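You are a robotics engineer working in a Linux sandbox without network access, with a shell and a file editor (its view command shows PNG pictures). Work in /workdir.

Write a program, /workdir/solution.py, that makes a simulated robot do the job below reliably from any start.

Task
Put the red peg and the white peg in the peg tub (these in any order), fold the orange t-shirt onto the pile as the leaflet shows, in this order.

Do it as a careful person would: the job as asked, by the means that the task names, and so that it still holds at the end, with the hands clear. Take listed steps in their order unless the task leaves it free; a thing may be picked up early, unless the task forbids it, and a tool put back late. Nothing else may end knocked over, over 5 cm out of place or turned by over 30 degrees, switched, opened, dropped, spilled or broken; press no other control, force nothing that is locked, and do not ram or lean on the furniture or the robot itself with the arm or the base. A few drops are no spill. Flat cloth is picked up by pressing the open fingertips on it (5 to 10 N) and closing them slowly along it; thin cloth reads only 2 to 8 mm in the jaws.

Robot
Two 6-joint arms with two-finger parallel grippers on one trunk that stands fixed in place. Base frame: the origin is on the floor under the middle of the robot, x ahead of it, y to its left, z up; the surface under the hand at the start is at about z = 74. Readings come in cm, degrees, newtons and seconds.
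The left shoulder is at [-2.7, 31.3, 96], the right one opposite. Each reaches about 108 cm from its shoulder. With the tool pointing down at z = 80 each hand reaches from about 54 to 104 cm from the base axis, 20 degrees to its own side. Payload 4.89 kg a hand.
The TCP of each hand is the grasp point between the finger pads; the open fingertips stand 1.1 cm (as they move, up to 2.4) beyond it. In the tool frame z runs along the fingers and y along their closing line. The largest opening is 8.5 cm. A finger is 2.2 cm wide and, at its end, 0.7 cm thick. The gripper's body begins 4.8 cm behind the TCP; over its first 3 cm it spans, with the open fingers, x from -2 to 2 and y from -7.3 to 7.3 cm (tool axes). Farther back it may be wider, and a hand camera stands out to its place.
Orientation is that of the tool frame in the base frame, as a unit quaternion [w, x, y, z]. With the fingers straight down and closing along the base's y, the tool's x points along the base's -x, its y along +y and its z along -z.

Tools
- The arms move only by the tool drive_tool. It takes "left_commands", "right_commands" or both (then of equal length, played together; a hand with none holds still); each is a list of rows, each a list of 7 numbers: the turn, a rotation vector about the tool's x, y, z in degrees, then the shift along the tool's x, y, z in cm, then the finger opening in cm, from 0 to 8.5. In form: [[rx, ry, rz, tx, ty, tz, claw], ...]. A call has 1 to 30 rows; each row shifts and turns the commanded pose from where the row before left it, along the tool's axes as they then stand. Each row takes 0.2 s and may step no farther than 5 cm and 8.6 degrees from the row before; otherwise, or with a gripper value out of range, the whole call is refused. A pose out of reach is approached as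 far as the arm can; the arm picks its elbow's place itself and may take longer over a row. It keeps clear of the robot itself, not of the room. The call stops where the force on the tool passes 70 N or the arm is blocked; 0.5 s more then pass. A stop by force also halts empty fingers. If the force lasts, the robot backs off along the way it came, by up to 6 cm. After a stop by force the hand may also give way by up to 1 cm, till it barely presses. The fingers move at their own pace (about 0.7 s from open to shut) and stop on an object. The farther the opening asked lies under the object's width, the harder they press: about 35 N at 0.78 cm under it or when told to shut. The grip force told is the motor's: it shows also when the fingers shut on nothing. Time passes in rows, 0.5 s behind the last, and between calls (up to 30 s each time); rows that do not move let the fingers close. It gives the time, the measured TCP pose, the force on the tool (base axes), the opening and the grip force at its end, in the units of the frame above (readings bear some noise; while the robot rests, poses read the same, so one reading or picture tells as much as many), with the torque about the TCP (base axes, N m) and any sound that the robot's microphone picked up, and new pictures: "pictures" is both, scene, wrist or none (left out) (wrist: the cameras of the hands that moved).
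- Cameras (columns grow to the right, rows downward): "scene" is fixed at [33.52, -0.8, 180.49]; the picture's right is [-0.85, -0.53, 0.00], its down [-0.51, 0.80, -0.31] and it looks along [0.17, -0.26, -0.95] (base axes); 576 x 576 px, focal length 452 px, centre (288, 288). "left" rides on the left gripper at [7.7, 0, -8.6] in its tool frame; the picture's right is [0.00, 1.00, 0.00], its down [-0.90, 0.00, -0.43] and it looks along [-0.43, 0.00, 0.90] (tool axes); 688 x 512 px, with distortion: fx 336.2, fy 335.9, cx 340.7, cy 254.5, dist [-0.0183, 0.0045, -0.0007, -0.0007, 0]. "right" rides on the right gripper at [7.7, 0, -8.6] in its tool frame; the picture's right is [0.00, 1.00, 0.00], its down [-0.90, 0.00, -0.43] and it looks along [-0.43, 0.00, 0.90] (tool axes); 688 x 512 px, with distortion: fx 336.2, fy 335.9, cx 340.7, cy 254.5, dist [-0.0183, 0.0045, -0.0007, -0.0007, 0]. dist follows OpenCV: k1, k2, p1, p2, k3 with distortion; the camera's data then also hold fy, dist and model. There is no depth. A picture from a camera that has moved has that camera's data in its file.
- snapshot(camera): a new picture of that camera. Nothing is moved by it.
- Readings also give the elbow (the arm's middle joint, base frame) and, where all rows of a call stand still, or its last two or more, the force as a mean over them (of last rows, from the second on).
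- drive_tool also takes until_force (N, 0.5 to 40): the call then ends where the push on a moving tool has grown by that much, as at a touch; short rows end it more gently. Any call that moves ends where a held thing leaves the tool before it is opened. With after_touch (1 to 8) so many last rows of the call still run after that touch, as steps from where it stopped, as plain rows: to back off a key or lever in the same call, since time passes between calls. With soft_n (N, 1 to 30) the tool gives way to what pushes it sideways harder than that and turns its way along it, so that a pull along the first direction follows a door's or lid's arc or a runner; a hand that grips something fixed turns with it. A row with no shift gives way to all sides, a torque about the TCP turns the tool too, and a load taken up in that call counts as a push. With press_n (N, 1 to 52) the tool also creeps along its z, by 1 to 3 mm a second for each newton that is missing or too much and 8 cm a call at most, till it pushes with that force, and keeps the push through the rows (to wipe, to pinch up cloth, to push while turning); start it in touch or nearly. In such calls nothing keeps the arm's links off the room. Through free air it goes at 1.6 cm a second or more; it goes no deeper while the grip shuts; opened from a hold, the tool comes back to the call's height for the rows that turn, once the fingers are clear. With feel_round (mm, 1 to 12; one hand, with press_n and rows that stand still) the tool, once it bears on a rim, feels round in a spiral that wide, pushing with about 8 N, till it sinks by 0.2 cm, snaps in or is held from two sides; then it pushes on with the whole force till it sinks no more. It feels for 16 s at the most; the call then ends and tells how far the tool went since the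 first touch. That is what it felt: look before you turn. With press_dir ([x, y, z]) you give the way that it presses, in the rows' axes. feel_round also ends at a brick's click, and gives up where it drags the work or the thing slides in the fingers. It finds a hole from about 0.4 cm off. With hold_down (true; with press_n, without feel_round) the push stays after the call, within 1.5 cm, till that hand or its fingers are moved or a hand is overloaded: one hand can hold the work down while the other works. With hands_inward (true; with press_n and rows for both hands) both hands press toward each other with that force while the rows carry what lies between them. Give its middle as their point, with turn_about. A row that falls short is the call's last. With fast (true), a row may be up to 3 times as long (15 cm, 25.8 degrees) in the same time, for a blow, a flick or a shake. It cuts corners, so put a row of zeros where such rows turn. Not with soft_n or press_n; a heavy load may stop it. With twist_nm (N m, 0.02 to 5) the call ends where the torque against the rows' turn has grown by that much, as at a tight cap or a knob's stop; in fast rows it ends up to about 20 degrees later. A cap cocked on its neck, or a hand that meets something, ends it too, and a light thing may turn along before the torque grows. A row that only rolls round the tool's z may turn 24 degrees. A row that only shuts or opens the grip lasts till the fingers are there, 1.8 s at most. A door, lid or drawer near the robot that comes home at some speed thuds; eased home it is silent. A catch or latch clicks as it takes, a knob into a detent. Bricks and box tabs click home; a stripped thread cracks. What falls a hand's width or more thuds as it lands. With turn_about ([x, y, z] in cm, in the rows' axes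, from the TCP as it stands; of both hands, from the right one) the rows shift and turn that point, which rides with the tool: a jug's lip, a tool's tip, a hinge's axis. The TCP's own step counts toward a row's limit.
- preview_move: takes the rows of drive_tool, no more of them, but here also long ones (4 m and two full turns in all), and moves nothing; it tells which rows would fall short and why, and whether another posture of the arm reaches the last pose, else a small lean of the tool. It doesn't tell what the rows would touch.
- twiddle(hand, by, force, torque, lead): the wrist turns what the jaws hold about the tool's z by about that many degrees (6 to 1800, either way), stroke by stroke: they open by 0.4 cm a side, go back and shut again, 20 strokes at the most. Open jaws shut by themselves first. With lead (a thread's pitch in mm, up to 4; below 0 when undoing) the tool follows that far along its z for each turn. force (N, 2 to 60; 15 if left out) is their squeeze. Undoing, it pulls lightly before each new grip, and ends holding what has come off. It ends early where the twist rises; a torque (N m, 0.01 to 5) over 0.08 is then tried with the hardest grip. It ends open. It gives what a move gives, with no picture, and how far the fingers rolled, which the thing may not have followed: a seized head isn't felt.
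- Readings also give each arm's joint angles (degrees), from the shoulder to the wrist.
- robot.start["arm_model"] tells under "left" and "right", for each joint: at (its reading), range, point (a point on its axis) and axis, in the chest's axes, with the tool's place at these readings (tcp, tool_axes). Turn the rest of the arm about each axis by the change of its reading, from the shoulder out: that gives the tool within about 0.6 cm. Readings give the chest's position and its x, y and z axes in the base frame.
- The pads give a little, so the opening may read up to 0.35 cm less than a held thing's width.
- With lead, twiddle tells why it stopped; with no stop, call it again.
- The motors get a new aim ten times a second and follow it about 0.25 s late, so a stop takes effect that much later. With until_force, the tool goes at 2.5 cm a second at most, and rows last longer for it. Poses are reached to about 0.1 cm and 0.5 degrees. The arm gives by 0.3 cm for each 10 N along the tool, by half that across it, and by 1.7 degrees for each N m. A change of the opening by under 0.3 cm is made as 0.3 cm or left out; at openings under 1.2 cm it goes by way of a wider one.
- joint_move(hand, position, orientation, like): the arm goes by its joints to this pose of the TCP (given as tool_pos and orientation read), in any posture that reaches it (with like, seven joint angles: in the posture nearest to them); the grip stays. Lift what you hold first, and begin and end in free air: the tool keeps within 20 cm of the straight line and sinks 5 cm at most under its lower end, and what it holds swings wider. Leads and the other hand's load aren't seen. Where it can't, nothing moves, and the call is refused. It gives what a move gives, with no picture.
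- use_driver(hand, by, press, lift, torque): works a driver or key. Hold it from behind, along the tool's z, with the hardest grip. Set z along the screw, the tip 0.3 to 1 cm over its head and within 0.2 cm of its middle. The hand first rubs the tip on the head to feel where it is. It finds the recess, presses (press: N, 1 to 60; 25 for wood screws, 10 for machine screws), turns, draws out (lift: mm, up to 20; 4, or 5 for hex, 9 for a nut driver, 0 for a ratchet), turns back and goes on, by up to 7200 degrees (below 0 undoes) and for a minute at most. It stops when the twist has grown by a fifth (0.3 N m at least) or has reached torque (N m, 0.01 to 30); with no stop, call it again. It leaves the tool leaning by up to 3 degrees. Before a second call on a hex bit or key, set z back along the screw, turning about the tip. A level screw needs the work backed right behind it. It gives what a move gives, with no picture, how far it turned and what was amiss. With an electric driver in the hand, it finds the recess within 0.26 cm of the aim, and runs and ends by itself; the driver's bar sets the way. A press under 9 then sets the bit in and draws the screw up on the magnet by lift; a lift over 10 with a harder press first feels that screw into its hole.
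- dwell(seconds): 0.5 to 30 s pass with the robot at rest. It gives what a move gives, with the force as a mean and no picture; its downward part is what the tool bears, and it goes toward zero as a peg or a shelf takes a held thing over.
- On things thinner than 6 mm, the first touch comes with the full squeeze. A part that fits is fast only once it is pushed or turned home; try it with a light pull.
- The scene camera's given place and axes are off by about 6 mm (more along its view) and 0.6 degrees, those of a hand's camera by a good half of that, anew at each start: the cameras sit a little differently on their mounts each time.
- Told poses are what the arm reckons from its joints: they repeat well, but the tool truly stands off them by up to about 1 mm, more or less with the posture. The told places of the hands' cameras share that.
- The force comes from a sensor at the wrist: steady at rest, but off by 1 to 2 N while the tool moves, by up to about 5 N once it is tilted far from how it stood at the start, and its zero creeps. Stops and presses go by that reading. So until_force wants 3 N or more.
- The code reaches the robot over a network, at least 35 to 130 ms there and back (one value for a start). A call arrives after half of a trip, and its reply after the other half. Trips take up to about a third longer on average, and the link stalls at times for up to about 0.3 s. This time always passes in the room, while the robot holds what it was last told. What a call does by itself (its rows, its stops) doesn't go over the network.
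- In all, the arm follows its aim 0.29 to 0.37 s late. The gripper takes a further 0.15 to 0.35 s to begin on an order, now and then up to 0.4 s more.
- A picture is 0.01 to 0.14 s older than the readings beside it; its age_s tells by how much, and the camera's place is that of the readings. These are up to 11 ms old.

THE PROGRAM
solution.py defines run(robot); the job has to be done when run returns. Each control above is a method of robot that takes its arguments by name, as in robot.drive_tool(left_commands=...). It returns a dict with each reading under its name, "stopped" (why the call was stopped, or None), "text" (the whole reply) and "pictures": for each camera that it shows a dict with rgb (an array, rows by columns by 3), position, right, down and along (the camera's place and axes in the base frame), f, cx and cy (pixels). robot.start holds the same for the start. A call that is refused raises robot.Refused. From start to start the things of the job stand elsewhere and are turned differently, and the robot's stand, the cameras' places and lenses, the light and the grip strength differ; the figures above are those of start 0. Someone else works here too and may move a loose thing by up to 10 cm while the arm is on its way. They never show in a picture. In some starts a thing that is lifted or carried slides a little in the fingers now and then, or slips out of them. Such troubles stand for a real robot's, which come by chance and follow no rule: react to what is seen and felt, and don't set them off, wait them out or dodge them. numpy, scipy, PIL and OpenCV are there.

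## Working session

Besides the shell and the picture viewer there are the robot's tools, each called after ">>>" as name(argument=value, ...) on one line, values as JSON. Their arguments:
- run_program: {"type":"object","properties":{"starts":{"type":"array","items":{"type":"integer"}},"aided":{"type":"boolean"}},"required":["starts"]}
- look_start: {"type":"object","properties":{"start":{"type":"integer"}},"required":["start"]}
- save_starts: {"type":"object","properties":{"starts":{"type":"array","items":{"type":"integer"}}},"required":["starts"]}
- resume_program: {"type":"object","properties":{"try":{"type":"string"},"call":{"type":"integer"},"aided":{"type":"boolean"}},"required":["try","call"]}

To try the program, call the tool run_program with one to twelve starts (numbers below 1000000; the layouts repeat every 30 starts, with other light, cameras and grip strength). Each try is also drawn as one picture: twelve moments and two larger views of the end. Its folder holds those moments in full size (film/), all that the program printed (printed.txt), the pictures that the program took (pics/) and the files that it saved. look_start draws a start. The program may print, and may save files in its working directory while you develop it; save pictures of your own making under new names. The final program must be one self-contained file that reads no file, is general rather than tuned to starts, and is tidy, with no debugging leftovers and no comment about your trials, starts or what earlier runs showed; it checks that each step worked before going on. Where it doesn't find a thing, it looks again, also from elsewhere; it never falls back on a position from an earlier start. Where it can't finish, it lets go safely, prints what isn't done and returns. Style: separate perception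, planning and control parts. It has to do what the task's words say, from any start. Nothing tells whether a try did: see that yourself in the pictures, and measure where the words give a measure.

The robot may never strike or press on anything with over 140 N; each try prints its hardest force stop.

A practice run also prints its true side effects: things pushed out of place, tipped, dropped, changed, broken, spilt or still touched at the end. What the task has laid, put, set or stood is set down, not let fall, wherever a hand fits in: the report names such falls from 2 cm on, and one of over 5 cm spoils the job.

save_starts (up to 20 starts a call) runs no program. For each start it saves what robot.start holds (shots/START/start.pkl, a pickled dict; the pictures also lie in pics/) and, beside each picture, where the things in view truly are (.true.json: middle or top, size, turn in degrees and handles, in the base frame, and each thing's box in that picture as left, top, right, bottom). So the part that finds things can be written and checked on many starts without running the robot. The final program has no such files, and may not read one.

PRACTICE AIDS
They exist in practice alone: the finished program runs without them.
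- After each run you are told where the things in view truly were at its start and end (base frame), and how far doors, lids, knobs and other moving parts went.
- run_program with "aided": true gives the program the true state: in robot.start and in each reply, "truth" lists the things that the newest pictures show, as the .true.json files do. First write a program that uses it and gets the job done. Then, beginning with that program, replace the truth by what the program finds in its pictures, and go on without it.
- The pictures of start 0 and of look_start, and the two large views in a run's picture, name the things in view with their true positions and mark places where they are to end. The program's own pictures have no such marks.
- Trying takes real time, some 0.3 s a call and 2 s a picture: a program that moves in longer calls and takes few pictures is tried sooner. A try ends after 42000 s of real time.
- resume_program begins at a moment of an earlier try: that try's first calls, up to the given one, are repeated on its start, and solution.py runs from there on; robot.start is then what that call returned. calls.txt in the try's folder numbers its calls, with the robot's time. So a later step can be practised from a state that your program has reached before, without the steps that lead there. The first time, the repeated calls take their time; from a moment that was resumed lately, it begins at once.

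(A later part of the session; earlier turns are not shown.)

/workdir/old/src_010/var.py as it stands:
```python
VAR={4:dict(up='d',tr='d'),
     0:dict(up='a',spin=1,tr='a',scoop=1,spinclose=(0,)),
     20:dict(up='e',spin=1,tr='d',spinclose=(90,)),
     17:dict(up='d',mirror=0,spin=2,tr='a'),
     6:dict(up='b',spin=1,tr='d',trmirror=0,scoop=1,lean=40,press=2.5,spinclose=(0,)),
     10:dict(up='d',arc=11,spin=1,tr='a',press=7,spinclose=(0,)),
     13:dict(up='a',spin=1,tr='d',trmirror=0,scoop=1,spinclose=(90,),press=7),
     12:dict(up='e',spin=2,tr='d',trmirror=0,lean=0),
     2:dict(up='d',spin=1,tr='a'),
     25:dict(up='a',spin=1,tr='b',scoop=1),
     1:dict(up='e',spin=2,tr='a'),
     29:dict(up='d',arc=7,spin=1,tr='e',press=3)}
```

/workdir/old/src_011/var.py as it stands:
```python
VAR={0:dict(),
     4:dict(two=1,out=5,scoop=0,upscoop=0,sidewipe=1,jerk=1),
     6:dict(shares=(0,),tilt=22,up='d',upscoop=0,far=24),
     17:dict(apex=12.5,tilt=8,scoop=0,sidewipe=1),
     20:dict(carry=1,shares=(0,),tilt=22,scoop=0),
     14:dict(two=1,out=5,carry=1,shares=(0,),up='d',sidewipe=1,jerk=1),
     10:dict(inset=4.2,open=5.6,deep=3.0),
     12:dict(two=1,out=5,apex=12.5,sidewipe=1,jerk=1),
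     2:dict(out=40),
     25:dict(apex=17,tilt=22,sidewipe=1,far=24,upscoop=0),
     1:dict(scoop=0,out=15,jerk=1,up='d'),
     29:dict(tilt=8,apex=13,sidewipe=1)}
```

```bash
cd /workdir; ls runs | tail -15; wc -l src/*.py dev/*.py; cat dev/var.py
```

```text
012_start140
012_start145
012_start149
013_start150
013_start151
013_start152
013_start157
013_start159
013_start163
013_start164
013_start167
013_start168
013_start170
013_start175
013_start179
   181 src/10_geometry.py
   307 src/20_perception.py
   254 src/30_routes.py
   260 src/35_moves.py
   137 src/40_control.py
   325 src/50_job.py
    35 dev/arm.py
   115 dev/base.py
    37 dev/chain.py
    35 dev/chain2.py
    26 dev/col.py
    15 dev/e1.py
    39 dev/e2.py
    65 dev/e3.py
    18 dev/e4.py
   196 dev/e5.py
    13 dev/e6.py
     6 dev/ed.py
   124 dev/instr.py
    36 dev/layouts.py
    52 dev/lib.py
    25 dev/mock0.py
    48 dev/mock1.py
    79 dev/mock2.py
    14 dev/ortho.py
    19 dev/sheet.py
    17 dev/t_layout.py
    13 dev/var.py
  2491 total
LW=dict(side=-1,gap=5,pre=-1.3)
VAR={2:dict(LW),
     18:dict(LW,first='hem',over=(2.5,1.0)),
     25:dict(LW,places=[6,10,0,3],upscoop=0),
     9:dict(LW,tilt=8),
     1:dict(),
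     29:dict(),
     7:dict(upscoop=0),
     20:dict(),
     0:dict(),
     17:dict(),
     13:dict(misfit=0.5,shifts=1),
     14:dict(misfit=0.5,shifts=1,beyond=-1.5)}
```

```bash
cd /workdir; cat src/10_geometry.py src/20_perception.py
```

```text
import re
from collections import namedtuple
from dataclasses import dataclass, replace
from itertools import product

import cv2
import numpy as np
from scipy.ndimage import convolve1d
from scipy.spatial.distance import cdist
from scipy.spatial.transform import Rotation

# Lengths are in cm and angles in degrees. Work is planned in the table's frame:
# a runs inward from its near edge, b to the left, h up from its top.

HANDS = ('left', 'right')
SIDE = {'left': 1, 'right': -1}
TABLE_Z = 74.0
UP = np.array([0., 0., 1.])


class Trouble(Exception):
    """A step could not be planned or did not work."""


# ---------------------------------------------------------------- geometry

def unit(v):
    v = np.asarray(v, float)
    return v / np.linalg.norm(v, axis=-1, keepdims=True)


def heading(v):
    return float(np.degrees(np.arctan2(v[1], v[0])))


def towards(angle):
    return np.array([np.cos(np.radians(angle)), np.sin(np.radians(angle))])


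def wrap(angle, period=360):
    return (angle + period / 2) % period - period / 2


@dataclass
class Frame:
    """A level frame: its origin and the heading of its first axis."""
    origin: np.ndarray
    angle: float

    @property
    def axes(self):
        return np.array([towards(self.angle), towards(self.angle + 90)])

    def local(self, points):
        return (np.asarray(points, float) - self.origin) @ self.axes.T

    def outer(self, points):
        return self.origin + np.asarray(points, float) @ self.axes

    def moved(self, shift):
        return Frame(self.origin + shift, self.angle)

    def direction(self, v):
        """A direction of the robot's base frame in this frame."""
        return np.append(self.axes @ np.asarray(v[:2], float), v[2])

    def place(self, p):
        """A point of the robot's base frame in this frame, with its height over the table."""
        return np.append(self.local(p[:2]), p[2] - TABLE_Z)


@dataclass
class Box:
    """Something that stands on the table: its middle and heading, half its length and width, its height."""
    frame: Frame
    half: np.ndarray
    height: float

    @property
    def corners(self):
        return self.frame.outer(np.array([[1, 1], [1, -1], [-1, -1], [-1, 1]]) * self.half)

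    def distance(self, points):
        return np.linalg.norm(np.maximum(0, np.abs(self.frame.local(points)) - self.half), axis=-1)


# ---------------------------------------------------------------- arm model
# A spot is [a, b, h, yaw, lean_a, lean_b]: where the fingertips are, the heading of the
# tool's -x (its camera is behind) and the way and angle by which the fingers lean.

FINGER_TIP = 2.4
FINGER_HALF_WIDTH = 1.1
HAND_CAMERA = np.array([7.7, 0., -8.6])
UPPER_ARM, FOREARM, WRIST_SIDE, WRIST_LINK, TOOL_LENGTH = 42.5, 39.2, 13.4, 10.0, 24.2
LONGEST, SHORTEST, MOST_ROLL, MOST_RISE = 80.8, 20.0, 163.0, 120.0
EASY_SPAN, FAST_SPAN = 78.0, 73.0
TRUNK_FRONT, TRUNK_TOP = 18.0, 11.0
# Spheres that cover the gripper: centre in tool axes, and radius.
TOOL_SPHERES = np.array([[0, 0, -26, 4.6], [0, 0, -20, 4.3], [0, 0, -15, 4.3], [0, 0, -10.5, 4.2],
                         [7.3, 0, -10, 2.9], [0, 4.4, -6, 2.2], [0, -4.4, -6, 2.2], [0, 0, -6, 2.2],
                         [0, 0, -2, 2.0], [0, 0, 1, 2.0]])
UPPER_SPHERES, FINGER_SPHERES = 13, 2


def tool_poses(spots):
    """TCP positions and orientations of spots."""
    spots = np.atleast_2d(spots)
    yaw = np.radians(spots[:, 3])
    c, s, o = np.cos(yaw), np.sin(yaw), np.zeros(len(spots))
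    down = np.array([[-c, -s, o], [-s, c, o], [o, o, o - 1]]).transpose(2, 0, 1)
    lean = Rotation.from_rotvec(np.stack([spots[:, 5], -spots[:, 4], o], 1), degrees=True)
    turn = lean.as_matrix() @ down
    clear = FINGER_HALF_WIDTH * np.abs(turn[:, 2, :1])
    return spots[:, :3] - FINGER_TIP * turn[:, :, 2] + clear * UP, turn


def spot_of(position, turn, yaw_near):
    """The spot of a TCP pose, with the yaw that is nearest to yaw_near."""
    along = turn[:, 2]
    level = np.hypot(*along[:2])
    lean = along[:2] / max(level, 1e-9) * np.degrees(np.arctan2(level, -along[2]))
    upright = Rotation.from_rotvec([-lean[1], lean[0], 0], degrees=True).as_matrix() @ turn
    yaw = yaw_near + wrap(heading(-upright[:, 0]) - yaw_near)
    tip = position + FINGER_TIP * along - FINGER_HALF_WIDTH * abs(turn[2, 0]) * UP
    return np.array([*tip, yaw, *lean])


class Arm:
    """Reach and bulk of one arm, in the given frame."""

    def __init__(self, hand, frame):
        self.side = SIDE[hand]
        self.frame = frame
        self.base = frame.place([6.0, 42.0 * self.side, 96.0])
        self.ahead = -frame.angle

    def bearing(self, point):
        return self.ahead + wrap(heading(np.asarray(point[:2]) - self.base[:2]) - self.ahead)

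    def distance(self, point):
        return float(np.linalg.norm(np.asarray(point[:2]) - self.base[:2]))

    def rest(self, outward):
        bearing = self.ahead + outward * self.side
        return np.array([*(self.base[:2] + 52 * towards(bearing)), 38, bearing, 0, 0])

    def posture(self, spots, easy=EASY_SPAN):
        """For each spot: how hard it is on the arm (inf if out of reach), and spheres over the arm."""
        spots = np.atleast_2d(spots)
        tcp, turn = tool_poses(spots)
        wrist3 = tcp - TOOL_LENGTH * turn[:, :, 2]
        out = wrist3 - self.base
        radius = np.hypot(out[:, 0], out[:, 1])
        swing = np.arctan2(out[:, 1], out[:, 0]) + self.side * np.arcsin(np.minimum(1, WRIST_SIDE / radius))
        forward = np.stack([np.cos(swing), np.sin(swing), 0 * swing], 1)
        left = np.cross(UP, forward)
        wrist2 = wrist3 - WRIST_LINK * unit(np.cross(turn[:, :, 2], left))
        wrist1 = wrist2 + self.side * WRIST_SIDE * left
        span = np.linalg.norm(wrist1 - self.base, axis=1)
        rise = np.arctan2(wrist1[:, 2] - self.base[2], ((wrist1 - self.base) * forward).sum(1)) + np.arccos(
            np.clip((UPPER_ARM ** 2 + span ** 2 - FOREARM ** 2) / (2 * UPPER_ARM * span), -1, 1))
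        elbow = self.base + UPPER_ARM * (forward * np.cos(rise)[:, None] + UP * np.sin(rise)[:, None])
        link = (wrist3 - wrist2) / WRIST_LINK
        roll = np.degrees(np.arctan2((turn[:, :, 0] * np.cross(turn[:, :, 2], link)).sum(1),
                                     -(turn[:, :, 0] * link).sum(1)))
        wound = spots[:, 3] - self.ahead - wrap(np.degrees(swing) - self.ahead)
        fine = ((span < LONGEST) & (span > SHORTEST) & (radius > 22) & (rise < np.radians(MOST_RISE))
                & (np.abs(roll) < MOST_ROLL) & (np.abs(wound) < 215) & ((np.abs(wound) < 120) | (wound * roll > 0)))
        strain = (np.maximum(0, span - easy) / 1.5) ** 2 + (np.maximum(0, 28 - np.minimum(span, radius)) / 5) ** 2

        inner = -self.side * 13.8 * left
        links = [(self.base + inner, self.base + 0 * inner, 2, 10.5), (self.base + inner, elbow + inner, 4, 7.5),
                 (elbow, wrist1, 7, 4.4), (wrist1, wrist2, 3, 4.6), (wrist2, (wrist2 + wrist3) / 2, 2, 4.6)]
        centres = [p + (q - p) * t for p, q, count, _ in links for t in np.linspace(0, 1, count)]
        centres += [tcp + turn @ sphere[:3] for sphere in TOOL_SPHERES]
        centres = np.stack(centres, 1)
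        radii = np.array([size for _, _, count, size in links for _ in range(count)] + list(TOOL_SPHERES[:, 3]))
        off_trunk = np.hypot(np.maximum(0, self.frame.outer(centres[:, :, :2])[:, :, 0] - TRUNK_FRONT),
                             np.maximum(0, centres[:, :, 2] - TRUNK_TOP))
        fine &= (off_trunk > radii)[:, UPPER_SPHERES:].all(1)
        return np.where(fine, strain, np.inf), centres, radii


# ---------------------------------------------------------------- perception: maps and masks

PIXEL = 0.2
FINGER_ROW = 298
# Ranges of hue, and the least saturation and brightness.
Colour = namedtuple('Colour', 'low high saturation brightness')
ORANGE, YELLOW = Colour(10, 43, 0.40, 0.12), Colour(39, 70, 0.42, 0.2)
BLUE, RED = Colour(204, 232, 0.30, 0.08), Colour(-22, 9, 0.42, 0.15)


def disc(radius):
    size = 2 * int(round(radius / PIXEL)) + 1
    return cv2.getStructuringElement(cv2.MORPH_ELLIPSE, (size, size))


def morph(mask, how, radius):
    return cv2.morphologyEx(mask.astype(np.uint8), how, disc(radius)) > 0


def filled(mask):
    outlines = cv2.findContours(mask.astype(np.uint8), cv2.RETR_EXTERNAL, cv2.CHAIN_APPROX_NONE)[0]
    return cv2.drawContours(np.zeros(mask.shape, np.uint8), outlines, -1, 1, -1) > 0


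def area(mask):
    return np.count_nonzero(mask) * PIXEL ** 2


def hull(points):
    return cv2.convexHull(np.float32(points))[:, 0].astype(float)


class TopView:
    """A picture redrawn as a map of the level plane at some height over the table."""

    def __init__(self, picture, centre, half, height):
        steps = np.arange(half, -half, -PIXEL)
        self.grid = np.stack(np.meshgrid(centre[0] + steps, centre[1] + steps, indexing='ij'), -1)
        rays = np.dstack([self.grid, np.full(self.grid.shape[:2], height)]) - picture['position']
        depth = np.maximum(rays @ picture['along'], 1e-3)
        x, y = rays @ picture['right'] / depth, rays @ picture['down'] / depth
        k1, k2, p1, p2, k3 = picture.get('dist', (0,) * 5)
        r2 = np.minimum(x * x + y * y, 4)
        gain = 1 + r2 * (k1 + r2 * (k2 + r2 * k3))
        column = picture['cx'] + picture['f'] * (x * gain + 2 * p1 * x * y + p2 * (r2 + 2 * x * x))
        row = picture['cy'] + picture.get('fy', picture['f']) * (y * gain + p1 * (r2 + 2 * y * y) + 2 * p2 * x * y)
        rows, columns = picture['rgb'].shape[:2]
        self.seen = ((r2 < 4) & (column >= 0) & (column <= columns - 1) & (row >= 0)
                     & (row <= (FINGER_ROW if picture['on_hand'] else rows - 1)))
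        rgb = cv2.remap(picture['rgb'], np.float32(column), np.float32(row), cv2.INTER_LINEAR,
                        borderMode=cv2.BORDER_REPLICATE)
        self.rgb = cv2.GaussianBlur(np.float32(rgb) / 255, (0, 0), 0.7)
        self.hue, self.saturation, self.brightness = cv2.split(cv2.cvtColor(self.rgb, cv2.COLOR_RGB2HSV))

    def shows(self, colour):
        return (self.seen & ((self.hue - colour.low) % 360 < colour.high - colour.low)
                & (self.saturation > colour.saturation) & (self.brightness > colour.brightness))

    def shirt_colour(self):
        """The shirt's orange in this picture: the brighter that is, the nearer it comes to the tub's yellow."""
        mask = self.patch(ORANGE, 120)
        hue = 0 if mask is None else np.median(self.hue[mask & self.shows(ORANGE)])
        return ORANGE._replace(high=max(36, hue + 8))

    def white_marks(self):
        """From 0 to 1: how much paler each point is than what lies round it."""
        pale = np.uint8(255 * self.rgb.min(-1))
        ground = cv2.medianBlur(pale, len(disc(3.2)))
        return np.clip((np.float32(pale) - ground) / (0.2 * np.percentile(pale[self.seen], 98) + 1), 0, 1)

    def patch(self, colour, least):
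        """The mask of a patch of a colour with its holes filled: a large one near the middle of the map.
        None if there is none of at least so many square cm."""
        mask = filled(morph(morph(self.shows(colour), cv2.MORPH_CLOSE, 0.4), cv2.MORPH_OPEN, 0.4))
        _, labels, stats, middles = cv2.connectedComponentsWithStats(mask.astype(np.uint8))
        areas = stats[1:, cv2.CC_STAT_AREA] * PIXEL ** 2
        off = np.linalg.norm(middles[1:] - len(mask) / 2, axis=1) / len(mask)
        merit = np.where(areas >= least, np.minimum(areas, 4 * least) / (1 + (4 * off) ** 2), 0)
        return labels == 1 + merit.argmax() if merit.any() else None

    def whole(self, mask):
        """Whether a thing lies all within what the picture shows."""
        unseen = ~self.seen
        unseen[[0, -1]] = unseen[:, [0, -1]] = True
        return not (morph(mask, cv2.MORPH_DILATE, 0.4) & unseen).any()

    def match(self, evidence, outline, angles, reach):
        """The frame, within reach of the map's middle, in which an outline best holds the evidence
        and has none round about it; and how well it does so, from 0 to 1."""
        size = int((np.linalg.norm(outline, axis=1).max() + 1.2) / PIXEL)
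        seen = np.float32(self.seen)
        evidence = np.float32(evidence) * seen
        allowed = np.linalg.norm(self.grid - self.grid.mean((0, 1)), axis=-1) < reach
        best = (None, -1.0)
        for angle in angles:
            corners = (size - Frame(0, angle).outer(outline) / PIXEL)[:, ::-1]
            inside = cv2.fillPoly(np.zeros((2 * size + 1,) * 2, np.uint8), [np.int32(corners * 16)], 1, shift=4)
            round_about = morph(inside, cv2.MORPH_DILATE, 1.0) & ~morph(inside, cv2.MORPH_DILATE, 0.2)
            means = []
            for zone in np.float32([inside, round_about]):
                total, shown = (cv2.filter2D(image, -1, zone / zone.sum(), borderType=cv2.BORDER_CONSTANT)[allowed]
                                for image in (evidence, seen))
                means.append(total / np.maximum(shown, max(0.1, 0.6 * shown.max())))
            score = means[0] - means[1]
            if score.max() > best[1]:
                best = (Frame(self.grid[allowed][score.argmax()], float(angle)), float(score.max()))
        return best


# ---------------------------------------------------------------- perception: the things

PILE_HEIGHT, TUB_HEIGHT, TUB_FLOOR, PEG_HEIGHT = 4.2, 5.0, 0.4, 1.6
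PEG_OUTLINE = np.array([(4.2, 0.3), (3.2, 0.65), (0, 0.75), (-4.2, 1.0), (-4.2, 0.65), (-0.8, 0.2), (-0.8, -0.2),
                        (-4.2, -0.65), (-4.2, -1.0), (0, -0.75), (3.2, -0.65), (4.2, -0.3)])


def find_layout(picture):
    """From the scene camera: the middles of the pile and of the heap, and a frame on the table's edge."""
    view = TopView(picture, (50, -10), 75, 3.0)
    masks = [view.patch(colour, 120) for colour in (BLUE, view.shirt_colour())]
    if any(mask is None for mask in masks):
        return None
    pile, heap = (view.grid[mask].mean(0) for mask in masks)
    frame = table_frame(picture, pile, round(heading(heap - pile)) - 90, 25, (9, 24))
    return frame and (pile, heap, frame)


def table_frame(picture, pile, angle, spread, distances):
    """A frame on the table's near edge, at one of some distances in front of the pile:
    the sharpest straight step from the grey floor or the dark front to the top."""
    view = TopView(picture, Frame(pile, angle).outer([0, 15]), 48, 0.0)
    red, green, blue = cv2.split(view.rgb)
    greenness = (green - (red + blue) / 2) / (red + green + blue + 0.05)
    bare = view.seen & (np.abs(Frame(pile, angle).local(view.grid) - [15, 20]) < [16, 12]).all(-1)
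    if not bare.any():
        return None
    likeness = np.clip(np.minimum(1 + (greenness - np.median(greenness[bare])) / 0.025,
                                  (green / np.median(green[bare]) - 0.5) / 0.25), 0, 1)
    likeness[~view.seen] = np.nan
    inward = np.arange(-distances[1] - 1, 1 - distances[0], PIXEL)
    band = np.stack(np.meshgrid(inward, np.arange(-18, 50, 0.5), indexing='ij'), -1)
    best = (0.35, None)
    for trial in angle + np.arange(-spread, spread + 0.1, 0.5):
        cells = np.float32(view.grid[0, 0] - Frame(pile, trial).outer(band)) / PIXEL
        strip = cv2.remap(likeness, cells[..., 1], cells[..., 0], cv2.INTER_NEAREST, borderValue=np.nan)
        steps = convolve1d(strip, np.repeat([1, -1], 5) / 5, axis=0, mode='constant', cval=np.nan)
        score = np.nansum(steps, 1) / np.maximum(np.isfinite(steps).sum(1), 50)
        if score.max() > best[0]:
            best = (score.max(), Frame(Frame(pile, trial).outer([inward[score.argmax()] + PIXEL / 2, 10]), trial))
    return best[1]


def upright_box(points, angle, height):
    """The box round some points whose sides follow their outline, headed within 45 degrees of angle."""
    outline = hull(points)
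    edges = np.roll(outline, -1, 0) - outline
    lengths, headings = np.linalg.norm(edges, axis=1), np.array([heading(edge) for edge in edges])
    angle += wrap(cv2.minAreaRect(np.float32(points))[2] - angle, 90)
    for _ in range(3):
        off = wrap(headings - angle, 90)
        angle += np.average(off, weights=lengths * (np.abs(off) < 8) + 1e-6)
    low, high = np.percentile(Frame(0, angle).local(points), [0.1, 99.9], axis=0)
    return Box(Frame(Frame(0, angle).outer((low + high) / 2), angle), (high - low) / 2 + PIXEL / 2, height)


def find_box(picture, near, colour, least, height):
    view = TopView(picture, near, 28, height)
    mask = view.patch(colour, least)
    return upright_box(view.grid[mask], 0.0, height) if mask is not None and view.whole(mask) else None


def find_pile(picture, near):
    """The pile's box, with its rounded edges, which lie in shade."""
    pile = find_box(picture, near, BLUE, 150, PILE_HEIGHT)
    return pile and replace(pile, half=pile.half + [0.8, 0.55])


def find_tub(picture, near):
    """The tub's box, headed along its length."""
    tub = find_box(picture, near, YELLOW, 80, TUB_HEIGHT)
    if tub and tub.half[1] > tub.half[0]:
        return Box(Frame(tub.frame.origin, tub.frame.angle + 90), tub.half[::-1], tub.height)
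    return tub


def tub_shift(picture, tub):
    """How far the tub stands from where it was, by a picture that shows a part of it."""
    view = TopView(picture, tub.frame.origin, 22, tub.height)
    mask = view.patch(YELLOW, 25)
    if mask is None:
        return None
    frame, score = view.match(mask, tub.frame.local(tub.corners), tub.frame.angle + np.arange(-45, 46, 5), 12)
    return frame.origin - tub.frame.origin if score > 0.6 else None


def find_peg(picture, colour, near, reach, floor, angles=range(0, 360, 8)):
    """The frame of a peg that lies on a level floor, within reach of a point."""
    view = TopView(picture, near, reach + 6, floor + 0.8 * PEG_HEIGHT)
    if not view.seen.any():
        return None
    evidence = view.shows(RED) if colour == 'red' else view.white_marks() * (view.saturation < 0.4)
    frame, _ = view.match(evidence, PEG_OUTLINE, angles, reach)
    frame, score = view.match(evidence, PEG_OUTLINE, frame.angle + np.arange(-6, 7, 2), reach)
    return frame if score > 0.45 else None


def peg_in_tub(picture, colour, tub):
    view = TopView(picture, tub.frame.origin, 10, TUB_FLOOR + PEG_HEIGHT)
    white = view.seen & (view.saturation < 0.38) & (view.brightness > 0.25)
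    inside = (np.abs(tub.frame.local(view.grid)) < tub.half - 0.8).all(-1)
    return area((view.shows(RED) if colour == 'red' else white) & inside) > 3.5


# ---------------------------------------------------------------- perception: the shirt

def find_shirt(picture, near, height):
    """The points that the shirt covers, if it is all in view."""
    view = TopView(picture, near, 38, height)
    mask = view.patch(view.shirt_colour(), 150)
    return view.grid[mask] if mask is not None and view.whole(mask) else None


def find_packet(picture, near, height):
    """The points that the folded shirt covers, and whether its print shows."""
    view = TopView(picture, near, 38, height)
    mask = view.patch(view.shirt_colour(), 150)
    if mask is None or not view.whole(mask):
        return None
    mask = cv2.fillConvexPoly(np.zeros(mask.shape, np.uint8), cv2.convexHull(cv2.findNonZero(np.uint8(mask))), 1) > 0
    pale = morph(mask, cv2.MORPH_ERODE, 1.6) & (view.saturation < 0.3)
    return view.grid[mask], area(morph(pale, cv2.MORPH_OPEN, 0.6)) > 15


def common(points, others):
    return points[np.isin(points @ [1, 1j], others @ [1, 1j])]


def extreme(points, direction):
    """The middle of the few points that lie farthest in a direction."""
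    along = points @ unit(direction)
    return points[along > along.max() - 0.25].mean(0)


def extents(points, axis, stations):
    """The least and the greatest other coordinate of the points at each station along an axis."""
    rows = [points[np.abs(points[:, axis] - station) < 0.3, 1 - axis] for station in stations]
    return np.array([(row.min(), row.max()) if len(row) else (np.nan, np.nan) for row in rows]).T


def straight_line(x, y):
    """The slope and offset of the line that most of the points follow."""
    x, y = x[np.isfinite(y)], y[np.isfinite(y)]
    if len(x) < 8:
        raise Trouble('the shirt has no straight side')
    line = np.polyfit(x, y, 1)
    for scale in (1.0, 0.5, 0.3, 0.3):
        line = np.polyfit(x, y, 1, w=1 / (1 + ((y - np.polyval(line, x)) / scale) ** 2))
    return line


def sleeve_ends(points):
    """The two ends of a heap's longest diameter, the left one first."""
    outline = hull(points)
    gaps = cdist(outline, outline)
    return sorted(outline[list(np.unravel_index(gaps.argmax(), gaps.shape))], key=lambda p: -p[1])


class Outline:
    """The shirt seen from above, in a frame that runs from the middle of its near end along its middle line.
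    Its sides are straight for so far from that end. With a guide, only one side is: the one that lies
    so far to the left of the middle line."""

    def __init__(self, points, angle, straight, guide=None):
        self.frame = Frame(points.mean(0), angle)
        for _ in range(4):
            local = self.frame.local(points)
            near = np.percentile(local[:, 0], 2) - 0.5
            stations = np.arange(near + 3, min(near + straight, local[:, 0].max() - 4), 0.5)
            right, left = extents(local, 0, stations)
            middle = (left + right) / 2 if guide is None else (left if guide > 0 else right) - guide
            slope, offset = straight_line(stations, middle)
            self.frame = Frame(self.frame.outer([near, offset + slope * near]),
                               self.frame.angle + np.degrees(np.arctan(slope)))
        self.width = float(np.nanmedian(left - right))
        near_end = extents(self.frame.local(points), 1, np.arange(-7, 7.1, 0.5))[0]
        self.frame.origin = self.frame.outer([np.nanmedian(near_end), 0])
        self.points = self.frame.local(points)
        self.length = float(self.points[:, 0].max())
        self.middle = Frame(self.frame.outer([self.length / 2, 0]), self.frame.angle)

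    def corner(self, side):
        """A corner of the near end: where its line meets that of the side."""
        edge = side * np.nanmedian(self.edge(side, np.arange(1.5, 4.6, 0.5)))
        return np.array([np.nanmedian(extents(self.points, 1, edge - side * np.arange(1, 3.1, 0.5))[0]), edge])

    def edge(self, side, stations):
        """How far a side lies from the middle line at some distances from the near end."""
        return side * extents(self.points, 0, stations)[int(side > 0)]

    def lies_open(self):
        """Whether the body is spread with both shoulders out, whatever the sleeves do."""
        shoulders = extents(self.points, 1, np.array([-0.3, -0.2, 0.2, 0.3]) * self.width)[1]
        sides = extents(self.points, 0, np.arange(2, 0.6 * self.width))
        return bool(self.length > 1.3 * self.width and shoulders.min() > 1.22 * self.width
                    and np.abs(np.abs(sides) - self.width / 2).max() < 1.3)
```

```bash
cd /workdir; cat src/30_routes.py src/40_control.py
```

```text
# ---------------------------------------------------------------- planning: routes for the arms

TRAVEL_HEIGHT = 20.0
PITCHES = np.arange(-52, 53, 4.0)
# Leans, outward from the shoulder and across: a moderate one any way, a strong one only outward.
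LEANS = np.array([(i + j / 2, j * 0.866) for i, j in product(range(-7, 8), repeat=2)]) * 11.0
LEANS = LEANS[np.linalg.norm(LEANS, axis=1) < np.where(LEANS[:, 0] > 1.7 * np.abs(LEANS[:, 1]), 73, 51)]

Stage = namedtuple('Stage', 'spots cost centres radii steady')
Choice = namedtuple('Choice', 'cost yaw skew keys')
# Where a thing is to be looked for: a disc round a frame's origin, at some height.
Place = namedtuple('Place', 'frame radius height')


@dataclass
class Key:
    """A place that the fingertips pass, turned by so much since the hold; as the cloth is flipped over
    (from 0 to 1), so is the hold's skew. The planner picks the lean: any ('free'), one about the
    closing line ('level') or the wished one ('fixed'), and changes it the less the steadier the key is."""
    point: np.ndarray
    height: float
    turn: float = 0.0
    flip: float = 0.0
    wish: np.ndarray = (0.0, 0.0)
    mode: str = 'free'
    steady: float = 1.0
    fast: bool = False


@dataclass
class Hold:
    """A place where a hand takes hold, the heading along which it closes, and by how much that may be skewed.
    With a tilt, the finger on the side of that heading stands lower than the other; with a scoop,
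    that finger makes all the way as they close."""
    point: np.ndarray
    height: float
    closing: float
    opening: float
    slack: float = 45.0
    tilt: float = 0.0
    scoop: bool = False
    hover: float = 6.0

    def key(self, above, steady):
        return Key(self.point, self.height + above, wish=-self.tilt * towards(self.closing), mode='level', steady=steady)


@dataclass
class Move:
    """One way to do a step: a hold for each hand, the named legs that follow (name: hand: keys),
    where it leaves the thing, and how much less it is liked than the best way."""
    holds: dict
    legs: dict
    result: Place
    penalty: float = 0.0
    senses: tuple = (1, -1)


@dataclass
class Plan:
    """A move with the spots of each hand for each leg, beginning with 'travel' and 'down'."""
    move: Move
    legs: dict
    cost: float


class Router:
    """Finds yaws and leans that keep both arms in reach, a gap apart and clear of the boxes.
    A hand with nothing to do rests so far outward."""

    def __init__(self, arms, boxes, gap, outward):
        self.arms, self.boxes, self.gap, self.outward = arms, boxes, gap, outward

    def options(self, hand, key, yaw):
        """The spots that serve a key, with their costs and spheres."""
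        arm, wish, across = self.arms[hand], np.asarray(key.wish, float), towards(yaw + 90)
        leans = {'fixed': wish[None], 'level': PITCHES[:, None] * towards(yaw) + wish @ across * across,
                 'free': LEANS @ Frame(0, arm.bearing(key.point)).axes}[key.mode]
        spots = np.column_stack([np.tile([*key.point, key.height, yaw], (len(leans), 1)), leans])
        cost, centres, radii = arm.posture(spots, FAST_SPAN if key.fast else EASY_SPAN)
        cost += (np.linalg.norm(leans - wish, axis=1) / 30) ** 2
        bulk, reach = centres[:, :-FINGER_SPHERES], radii[:-FINGER_SPHERES]
        hits = bulk[:, :, 2] < reach + 1.0
        for box in self.boxes:
            hits |= np.hypot(box.distance(bulk[:, :, :2]), np.maximum(0, bulk[:, :, 2] - box.height)) < reach + 0.7
        fine = np.isfinite(cost) & ~hits.any(1)
        return Stage(spots[fine], cost[fine], centres[fine], radii, key.steady)

    @staticmethod
    def change(before, after):
        leans = (Frame(0, stage.spots[0, 3]).local(stage.spots[:, 4:]) for stage in (before, after))
        return after.steady * (cdist(*leans) / 20) ** 2

    def alone(self, stages):
        """The least cost of one arm's way if the other arm weren't there."""
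        if any(len(stage.spots) == 0 for stage in stages):
            return np.inf
        cost = stages[0].cost
        for before, after in zip(stages, stages[1:]):
            cost = (cost[:, None] + self.change(before, after)).min(0) + after.cost
        return cost.min()

    def crowding(self, left, right):
        count = len(left.radii)
        gap = cdist(left.centres.reshape(-1, 3), right.centres.reshape(-1, 3)).reshape(len(left.spots), count, -1, count)
        gap = ((gap - left.radii).min(3) - left.radii[:, None]).min(1)
        return np.where(gap < self.gap, np.inf, (np.maximum(0, self.gap + 3 - gap) / 2) ** 2)

    def together(self, left, right):
        """The cheapest ways of both arms through their stages: the cost and each arm's spots."""
        cost, trail = np.zeros((1, 1)), []
        for k in range(1, len(left)):
            by_left = cost[:, None, :] + self.change(left[k - 1], left[k])[:, :, None]
            by_right = by_left.min(0)[:, :, None] + self.change(right[k - 1], right[k])[None]
            trail.append((by_left.argmin(0), by_right.argmin(1)))
            cost = by_right.min(1) + left[k].cost[:, None] + right[k].cost + self.crowding(left[k], right[k])
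            if not np.isfinite(cost).any():
                return np.inf, None
        i, j = np.unravel_index(cost.argmin(), cost.shape)
        spots = []
        for k in range(len(left) - 1, 0, -1):
            spots.append((left[k].spots[i], right[k].spots[j]))
            from_left, from_right = trail[k - 1]
            j = from_right[i, j]
            i = from_left[i, j]
        return cost.min(), dict(zip(HANDS, np.array(spots[::-1]).transpose(1, 0, 2)))

    def untwist(self, tips, sense):
        """Places that take two hands round each other, from tips till each is on its own side."""
        line = tips[0, :2] - tips[1, :2]
        twist = wrap(heading(line) - self.arms['left'].ahead - 90)
        if abs(twist) > 150 and twist * sense < 0:
            twist += 360 * sense
        count = int(max(0, abs(twist) - 45) / 18 + 0.99)
        middle, height = tips[:, :2].mean(0), np.maximum(tips[:, 2], TRAVEL_HEIGHT)
        places = [np.column_stack([tips[:, :2], height])] if count or (tips[:, 2] < 13).any() else []
        for k in range(1, count + 1):
            half = towards(heading(line) - np.sign(twist) * 18 * k) * max(np.linalg.norm(line) / 2, min(13, 7 + 1.5 * k))
            places.append(np.column_stack([[middle + half, middle - half], height]))
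        return places

    def way(self, start, goal, sense):
        """Places of both hands' fingertips between start and goal."""
        first, last = self.untwist(start, sense), self.untwist(goal, sense)[::-1]
        p, q = ([start] + first)[-1], (last + [goal])[0]
        count = max(2, int(np.linalg.norm(q - p, axis=1).max() / 14) + 1)
        between = [p + (q - p) * k / count for k in range(1, count)]
        for place in between:
            place[:, 2] = np.maximum(place[:, 2], TRAVEL_HEIGHT)
        return np.array(first + between + last)

    def ranked(self, hand, start, way, choices):
        """The five best of one arm's choices, each with its least cost, its own cost and its stages."""
        first = choices[0].keys[0]
        gone = np.cumsum(np.linalg.norm(np.diff([start[:3], *way, [*first.point, first.height]], axis=0), axis=1) + 3)
        found = []
        for cost, yaw, skew, keys in choices:
            work = [self.options(hand, key, yaw + key.turn - 2 * skew * key.flip) for key in keys]
            if np.isfinite(self.alone(work)):
                yaws = start[3] + (yaw - start[3]) * gone / gone[-1]
                stages = [Stage(start[None], np.zeros(1), None, None, 1.0)]
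                stages += [self.options(hand, Key(tip[:2], tip[2], steady=0.5), y) for tip, y in zip(way, yaws)]
                found.append((cost + self.alone(stages + work), cost, stages + work))
        return sorted((entry for entry in found if np.isfinite(entry[0])), key=lambda entry: entry[0])[:5]

    def solve(self, start, choices, names, senses):
        """The cost and the spots for each leg; names tells to which leg each of the choices' keys belongs."""
        best = (np.inf, None)
        here = np.array([start[hand][:3] for hand in HANDS])
        goal = np.array([[*choices[hand][0].keys[0].point, choices[hand][0].keys[0].height] for hand in HANDS])
        for way in {way.tobytes(): way for way in (self.way(here, goal, sense) for sense in senses)}.values():
            ranked = [self.ranked(hand, start[hand], way[:, k], choices[hand]) for k, hand in enumerate(HANDS)]
            for left, right in sorted(product(*ranked), key=lambda pair: pair[0][0] + pair[1][0])[:10]:
                if left[0] + right[0] > best[0] - 1:
                    break
                cost, spots = self.together(left[2], right[2])
                if cost + left[1] + right[1] < best[0]:
                    labels = np.array(['travel'] * len(way) + names)
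                    best = (cost + left[1] + right[1],
                            {name: {hand: spots[hand][labels == name] for hand in HANDS} for name in dict.fromkeys(labels)})
        return best

    @staticmethod
    def staying(spot, count=1):
        return [Choice(0.0, spot[3], 0.0, [Key(spot[:2], spot[2], wish=spot[4:], mode='fixed', steady=0.5)] * count)]

    def travel(self, start, goals):
        """The legs that take the empty hands to goals, and a hand without one to rest; None if there are none."""
        choices = {hand: self.staying(goals.get(hand, self.arms[hand].rest(self.outward))) for hand in HANDS}
        return self.solve(start, choices, ['travel'], (1, -1))[1]

    @staticmethod
    def refined(move):
        """The legs with keys put into their long stretches, but for those that go at a set pace."""
        last = {hand: hold.key(0, 1) for hand, hold in move.holds.items()}
        legs = {}
        for name, leg in move.legs.items():
            legs[name] = {hand: [] for hand in leg}
            for keys in zip(*leg.values()):
                length = max(np.hypot(np.linalg.norm(key.point - last[hand].point), key.height - last[hand].height)
                             + abs(key.turn - last[hand].turn) / 8 for hand, key in zip(leg, keys))
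                count = 1 if keys[0].fast or keys[0].steady >= 30 else int(length / 12) + 1
                for hand, key in zip(leg, keys):
                    lines = {field: np.linspace(getattr(last[hand], field), getattr(key, field), count + 1)
                             for field in ('point', 'height', 'turn', 'flip', 'wish')}
                    legs[name][hand] += [replace(key, **{field: line[k] for field, line in lines.items()})
                                         for k in range(1, count + 1)]
                    last[hand] = key
        return legs

    def plan(self, start, move):
        """A plan for the move, or None."""
        legs = self.refined(move)
        names = ['travel', 'down'] + [name for name, leg in legs.items() for _ in next(iter(leg.values()))]
        choices = {hand: self.staying(arm.rest(self.outward), len(names)) for hand, arm in self.arms.items()}
        for hand, hold in move.holds.items():
            keys = [hold.key(hold.hover, 0.5), hold.key(0, 30)] + [key for leg in legs.values() for key in leg[hand]]
            bearing, choices[hand] = self.arms[hand].bearing(hold.point), []
            for skew, quarter in product(np.unique(np.linspace(-hold.slack, hold.slack, 7)), (90, -90)):
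                roll = wrap(hold.closing + quarter + skew - bearing)
                cost = (5 * skew / max(hold.slack, 30)) ** 2 + (roll / 130) ** 2
                choices[hand].append(Choice(cost, bearing + roll, skew, keys))
        cost, spots = self.solve(start, choices, names, move.senses)
        if spots is None:
            return None
        for name in spots.keys() - {'travel'}:
            spots[name] = {hand: spots[name][hand] for hand in move.holds}
        return Plan(move, spots, cost + move.penalty)

    def best_plan(self, start, moves):
        """The best plan for any of the moves, or None. A move is skipped once an easy plan for a better one is found."""
        best = None
        for move in sorted(moves, key=lambda move: move.penalty):
            if best is None or best.cost > move.penalty + 8:
                plan = self.plan(start, move)
                if plan and (best is None or plan.cost < best.cost):
                    best = plan
        return best

    def viewpoints(self, hands, centre, radius, height):
        """Hands and spots from which the hand's camera sees a disc over its fingers, the steepest first."""
        for lean, hand in product((-10, 0, 8, 16, 24, 32, 40), hands):
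            yaw = self.arms[hand].bearing(centre)
            spot = np.array([0, 0, 0, yaw, *(lean * towards(yaw))])
            tcp, turn = tool_poses(spot)
            slant = np.radians(lean + 10.5)
            away = max(24, radius * (2.5 * np.cos(slant) + np.sin(slant)))
            camera = np.append(centre - away * np.sin(slant) * towards(yaw), height + away * np.cos(slant))
            spot[:3] = camera - turn[0] @ HAND_CAMERA - tcp[0]
            spot[2] = max(spot[2], 14)
            if self.arms[hand].posture(spot)[0][0] < 1:
                yield hand, spot


# ---------------------------------------------------------------- control: the hands

# The rows of a pinch: the share of the tool's way that each makes, and the part of the opening that it leaves.
PINCH = [(0, 1.0)] * 3 + [(0.07, 0.75), (0.22, 0.5), (0.25, 0.25), (0.25, 0.0), (0.21, 0.0), (0, 0.0)]


class Hands:
    """Drives the arms through spots and takes pictures, in the work frame."""

    def __init__(self, robot):
        self.robot = robot
        self.reading = robot.start
        self.frame = Frame(np.zeros(2), 0.0)
        self.yaw = dict.fromkeys(HANDS, 0.0)
        self.opening = {hand: min(8.5, robot.start[hand + '_width']) for hand in HANDS}

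    def set_frame(self, frame):
        self.yaw = {hand: yaw + self.frame.angle - frame.angle for hand, yaw in self.yaw.items()}
        self.frame = frame

    def pose(self, hand):
        w, x, y, z = self.reading[hand + '_orientation']
        turn = Rotation.from_euler('z', -self.frame.angle, degrees=True) * Rotation.from_quat([x, y, z, w])
        return self.frame.place(self.reading[hand + '_tool_pos']), turn.as_matrix()

    def spots(self, hands=HANDS):
        return {hand: spot_of(*self.pose(hand), self.yaw[hand]) for hand in hands}

    def width(self, hand):
        return self.reading[hand + '_width']

    def steps(self, tracks, step, turn):
        """The tracks cut into steps that fit a row, the same number for each hand."""
        last, cut = self.spots(tracks), {hand: [] for hand in tracks}
        for goals in zip(*tracks.values()):
            for count in range(1, 200):
                lines = [np.linspace(last[hand], goal, count + 1) for hand, goal in zip(tracks, goals)]
                if all(np.linalg.norm(np.diff(p, axis=0), axis=1).max() <= step
                       and Rotation.from_matrix(t[:-1].transpose(0, 2, 1) @ t[1:]).magnitude().max() <= np.radians(turn)
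                       for p, t in map(tool_poses, lines)):
                    break
            for hand, line in zip(tracks, lines):
                cut[hand] += list(line[1:])
                last[hand] = line[-1]
        return cut

    def rows(self, hand, spots, opening):
        position, turn = self.pose(hand)
        rows = []
        for p, t in zip(*tool_poses(np.array(spots))):
            spin = Rotation.from_matrix(turn.T @ t).as_rotvec(degrees=True)
            rows.append([*map(float, spin), *map(float, turn.T @ (p - position)), float(opening)])
            position, turn = p, t
        return rows

    def can_follow(self, legs):
        """Whether the robot's own preview finds the legs in reach."""
        tracks = {hand: [spot] for hand, spot in self.spots().items()}
        for leg in legs.values():
            count = len(next(iter(leg.values())))
            for hand, track in tracks.items():
                track += list(leg[hand]) if hand in leg else track[-1:] * count
        chosen = np.unique(np.linspace(len(tracks['left']) - 1, 1, 30).round().astype(int))
        rows = {hand + '_commands': self.rows(hand, np.array(track)[chosen], self.opening[hand])
                for hand, track in tracks.items()}
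        try:
            text = self.robot.preview_move(**rows)['text']
        except self.robot.Refused:
            return True
        shortfalls = re.findall(r'short by ([\d.]+) cm and ([\d.]+) degrees', text)
        return all(float(cm) < 0.8 and float(degrees) < 4 for cm, degrees in shortfalls)

    def drive(self, rows, **how):
        try:
            self.reading = self.robot.drive_tool(**{hand + '_commands': rows[hand] for hand in rows}, **how)
        except self.robot.Refused as refusal:
            raise Trouble(f'a move was refused: {refusal}') from None
        for hand in rows:
            self.opening[hand] = rows[hand][-1][6]
        return self.reading['stopped']

    def follow(self, tracks, opening=None, step=4.9, rest=0, **how):
        """Goes through the spots. Tells whether it ended on a touch that was asked for."""
        cut = self.steps(tracks, *((14.9, 25.5) if how.get('fast') else (step, 8.5)))
        rows = {}
        for hand, spots in cut.items():
            spots += spots[-1:] * rest
            rows[hand] = self.rows(hand, spots, (opening or {}).get(hand, self.opening[hand]))
        count = len(next(iter(rows.values())))
        for first in range(0, count, 30):
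            stopped = self.drive({hand: rows[hand][first:first + 30] for hand in rows}, **how)
            for hand, spots in cut.items():
                near = spots[(first + min(count, first + 30)) // 2 if stopped else min(count, first + 30) - 1]
                self.yaw[hand] = spot_of(*self.pose(hand), near[3])[3]
            if stopped and 'until_force' in how and 'as much as was asked' in stopped:
                return True
            if stopped:
                raise Trouble(f'a move was stopped: {stopped}')
        for hand, spot in self.spots(cut).items():
            if np.linalg.norm((spot - cut[hand][-1])[:3]) > 2.0:
                raise Trouble(f'the {hand} hand fell short')
        return False

    def grip(self, openings):
        """Rows that only move the fingers; openings: hand: one opening for each row."""
        if self.drive({hand: [[0.0] * 6 + [float(w)] for w in openings[hand]] for hand in openings}):
            raise Trouble(f'the grip was stopped: {self.reading["stopped"]}')

    def pinch(self, holds):
        """Presses the open fingertips on the cloth and closes them along it. Tells whether each hand has some."""
        rows = {}
        for hand, hold in holds.items():
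            slope = np.sin(np.radians(hold.tilt)) * UP
            way = -self.pose(hand)[1].T @ (np.append(hold.scoop * towards(hold.closing), 0) + slope) * hold.opening / 2
            rows[hand] = [[0.0] * 3 + list(map(float, way * share)) + [hold.opening * left] for share, left in PINCH]
        if self.drive(rows, press_n=7):
            raise Trouble(f'the pinch was stopped: {self.reading["stopped"]}')
        return all(self.width(hand) > 0.08 for hand in holds)

    def let_go(self, hands, opening, rise):
        self.grip({hand: [opening] * 2 for hand in hands})
        self.follow({hand: [spot + [0, 0, rise, 0, 0, 0]] for hand, spot in self.spots(hands).items()})

    def retrace(self, legs):
        """Goes back to where the legs begin, from the spot of theirs that is nearest."""
        tracks = {hand: np.concatenate([leg[hand] for leg in legs]) for hand in legs[0]}
        off = sum(np.linalg.norm(tracks[hand][:, :3] - spot[:3], axis=1) for hand, spot in self.spots(tracks).items())
        self.follow({hand: track[max(0, off.argmin() - 1)::-1] for hand, track in tracks.items()}, step=3.5)

    def picture(self, camera):
        """A new picture, with its camera's place and axes in the work frame."""
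        picture = dict(self.robot.snapshot(camera=camera)['pictures'][camera])
        picture.update({axis: self.frame.direction(picture[axis]) for axis in ('right', 'down', 'along')},
                       position=self.frame.place(picture['position']), on_hand=camera in HANDS)
        return picture
```

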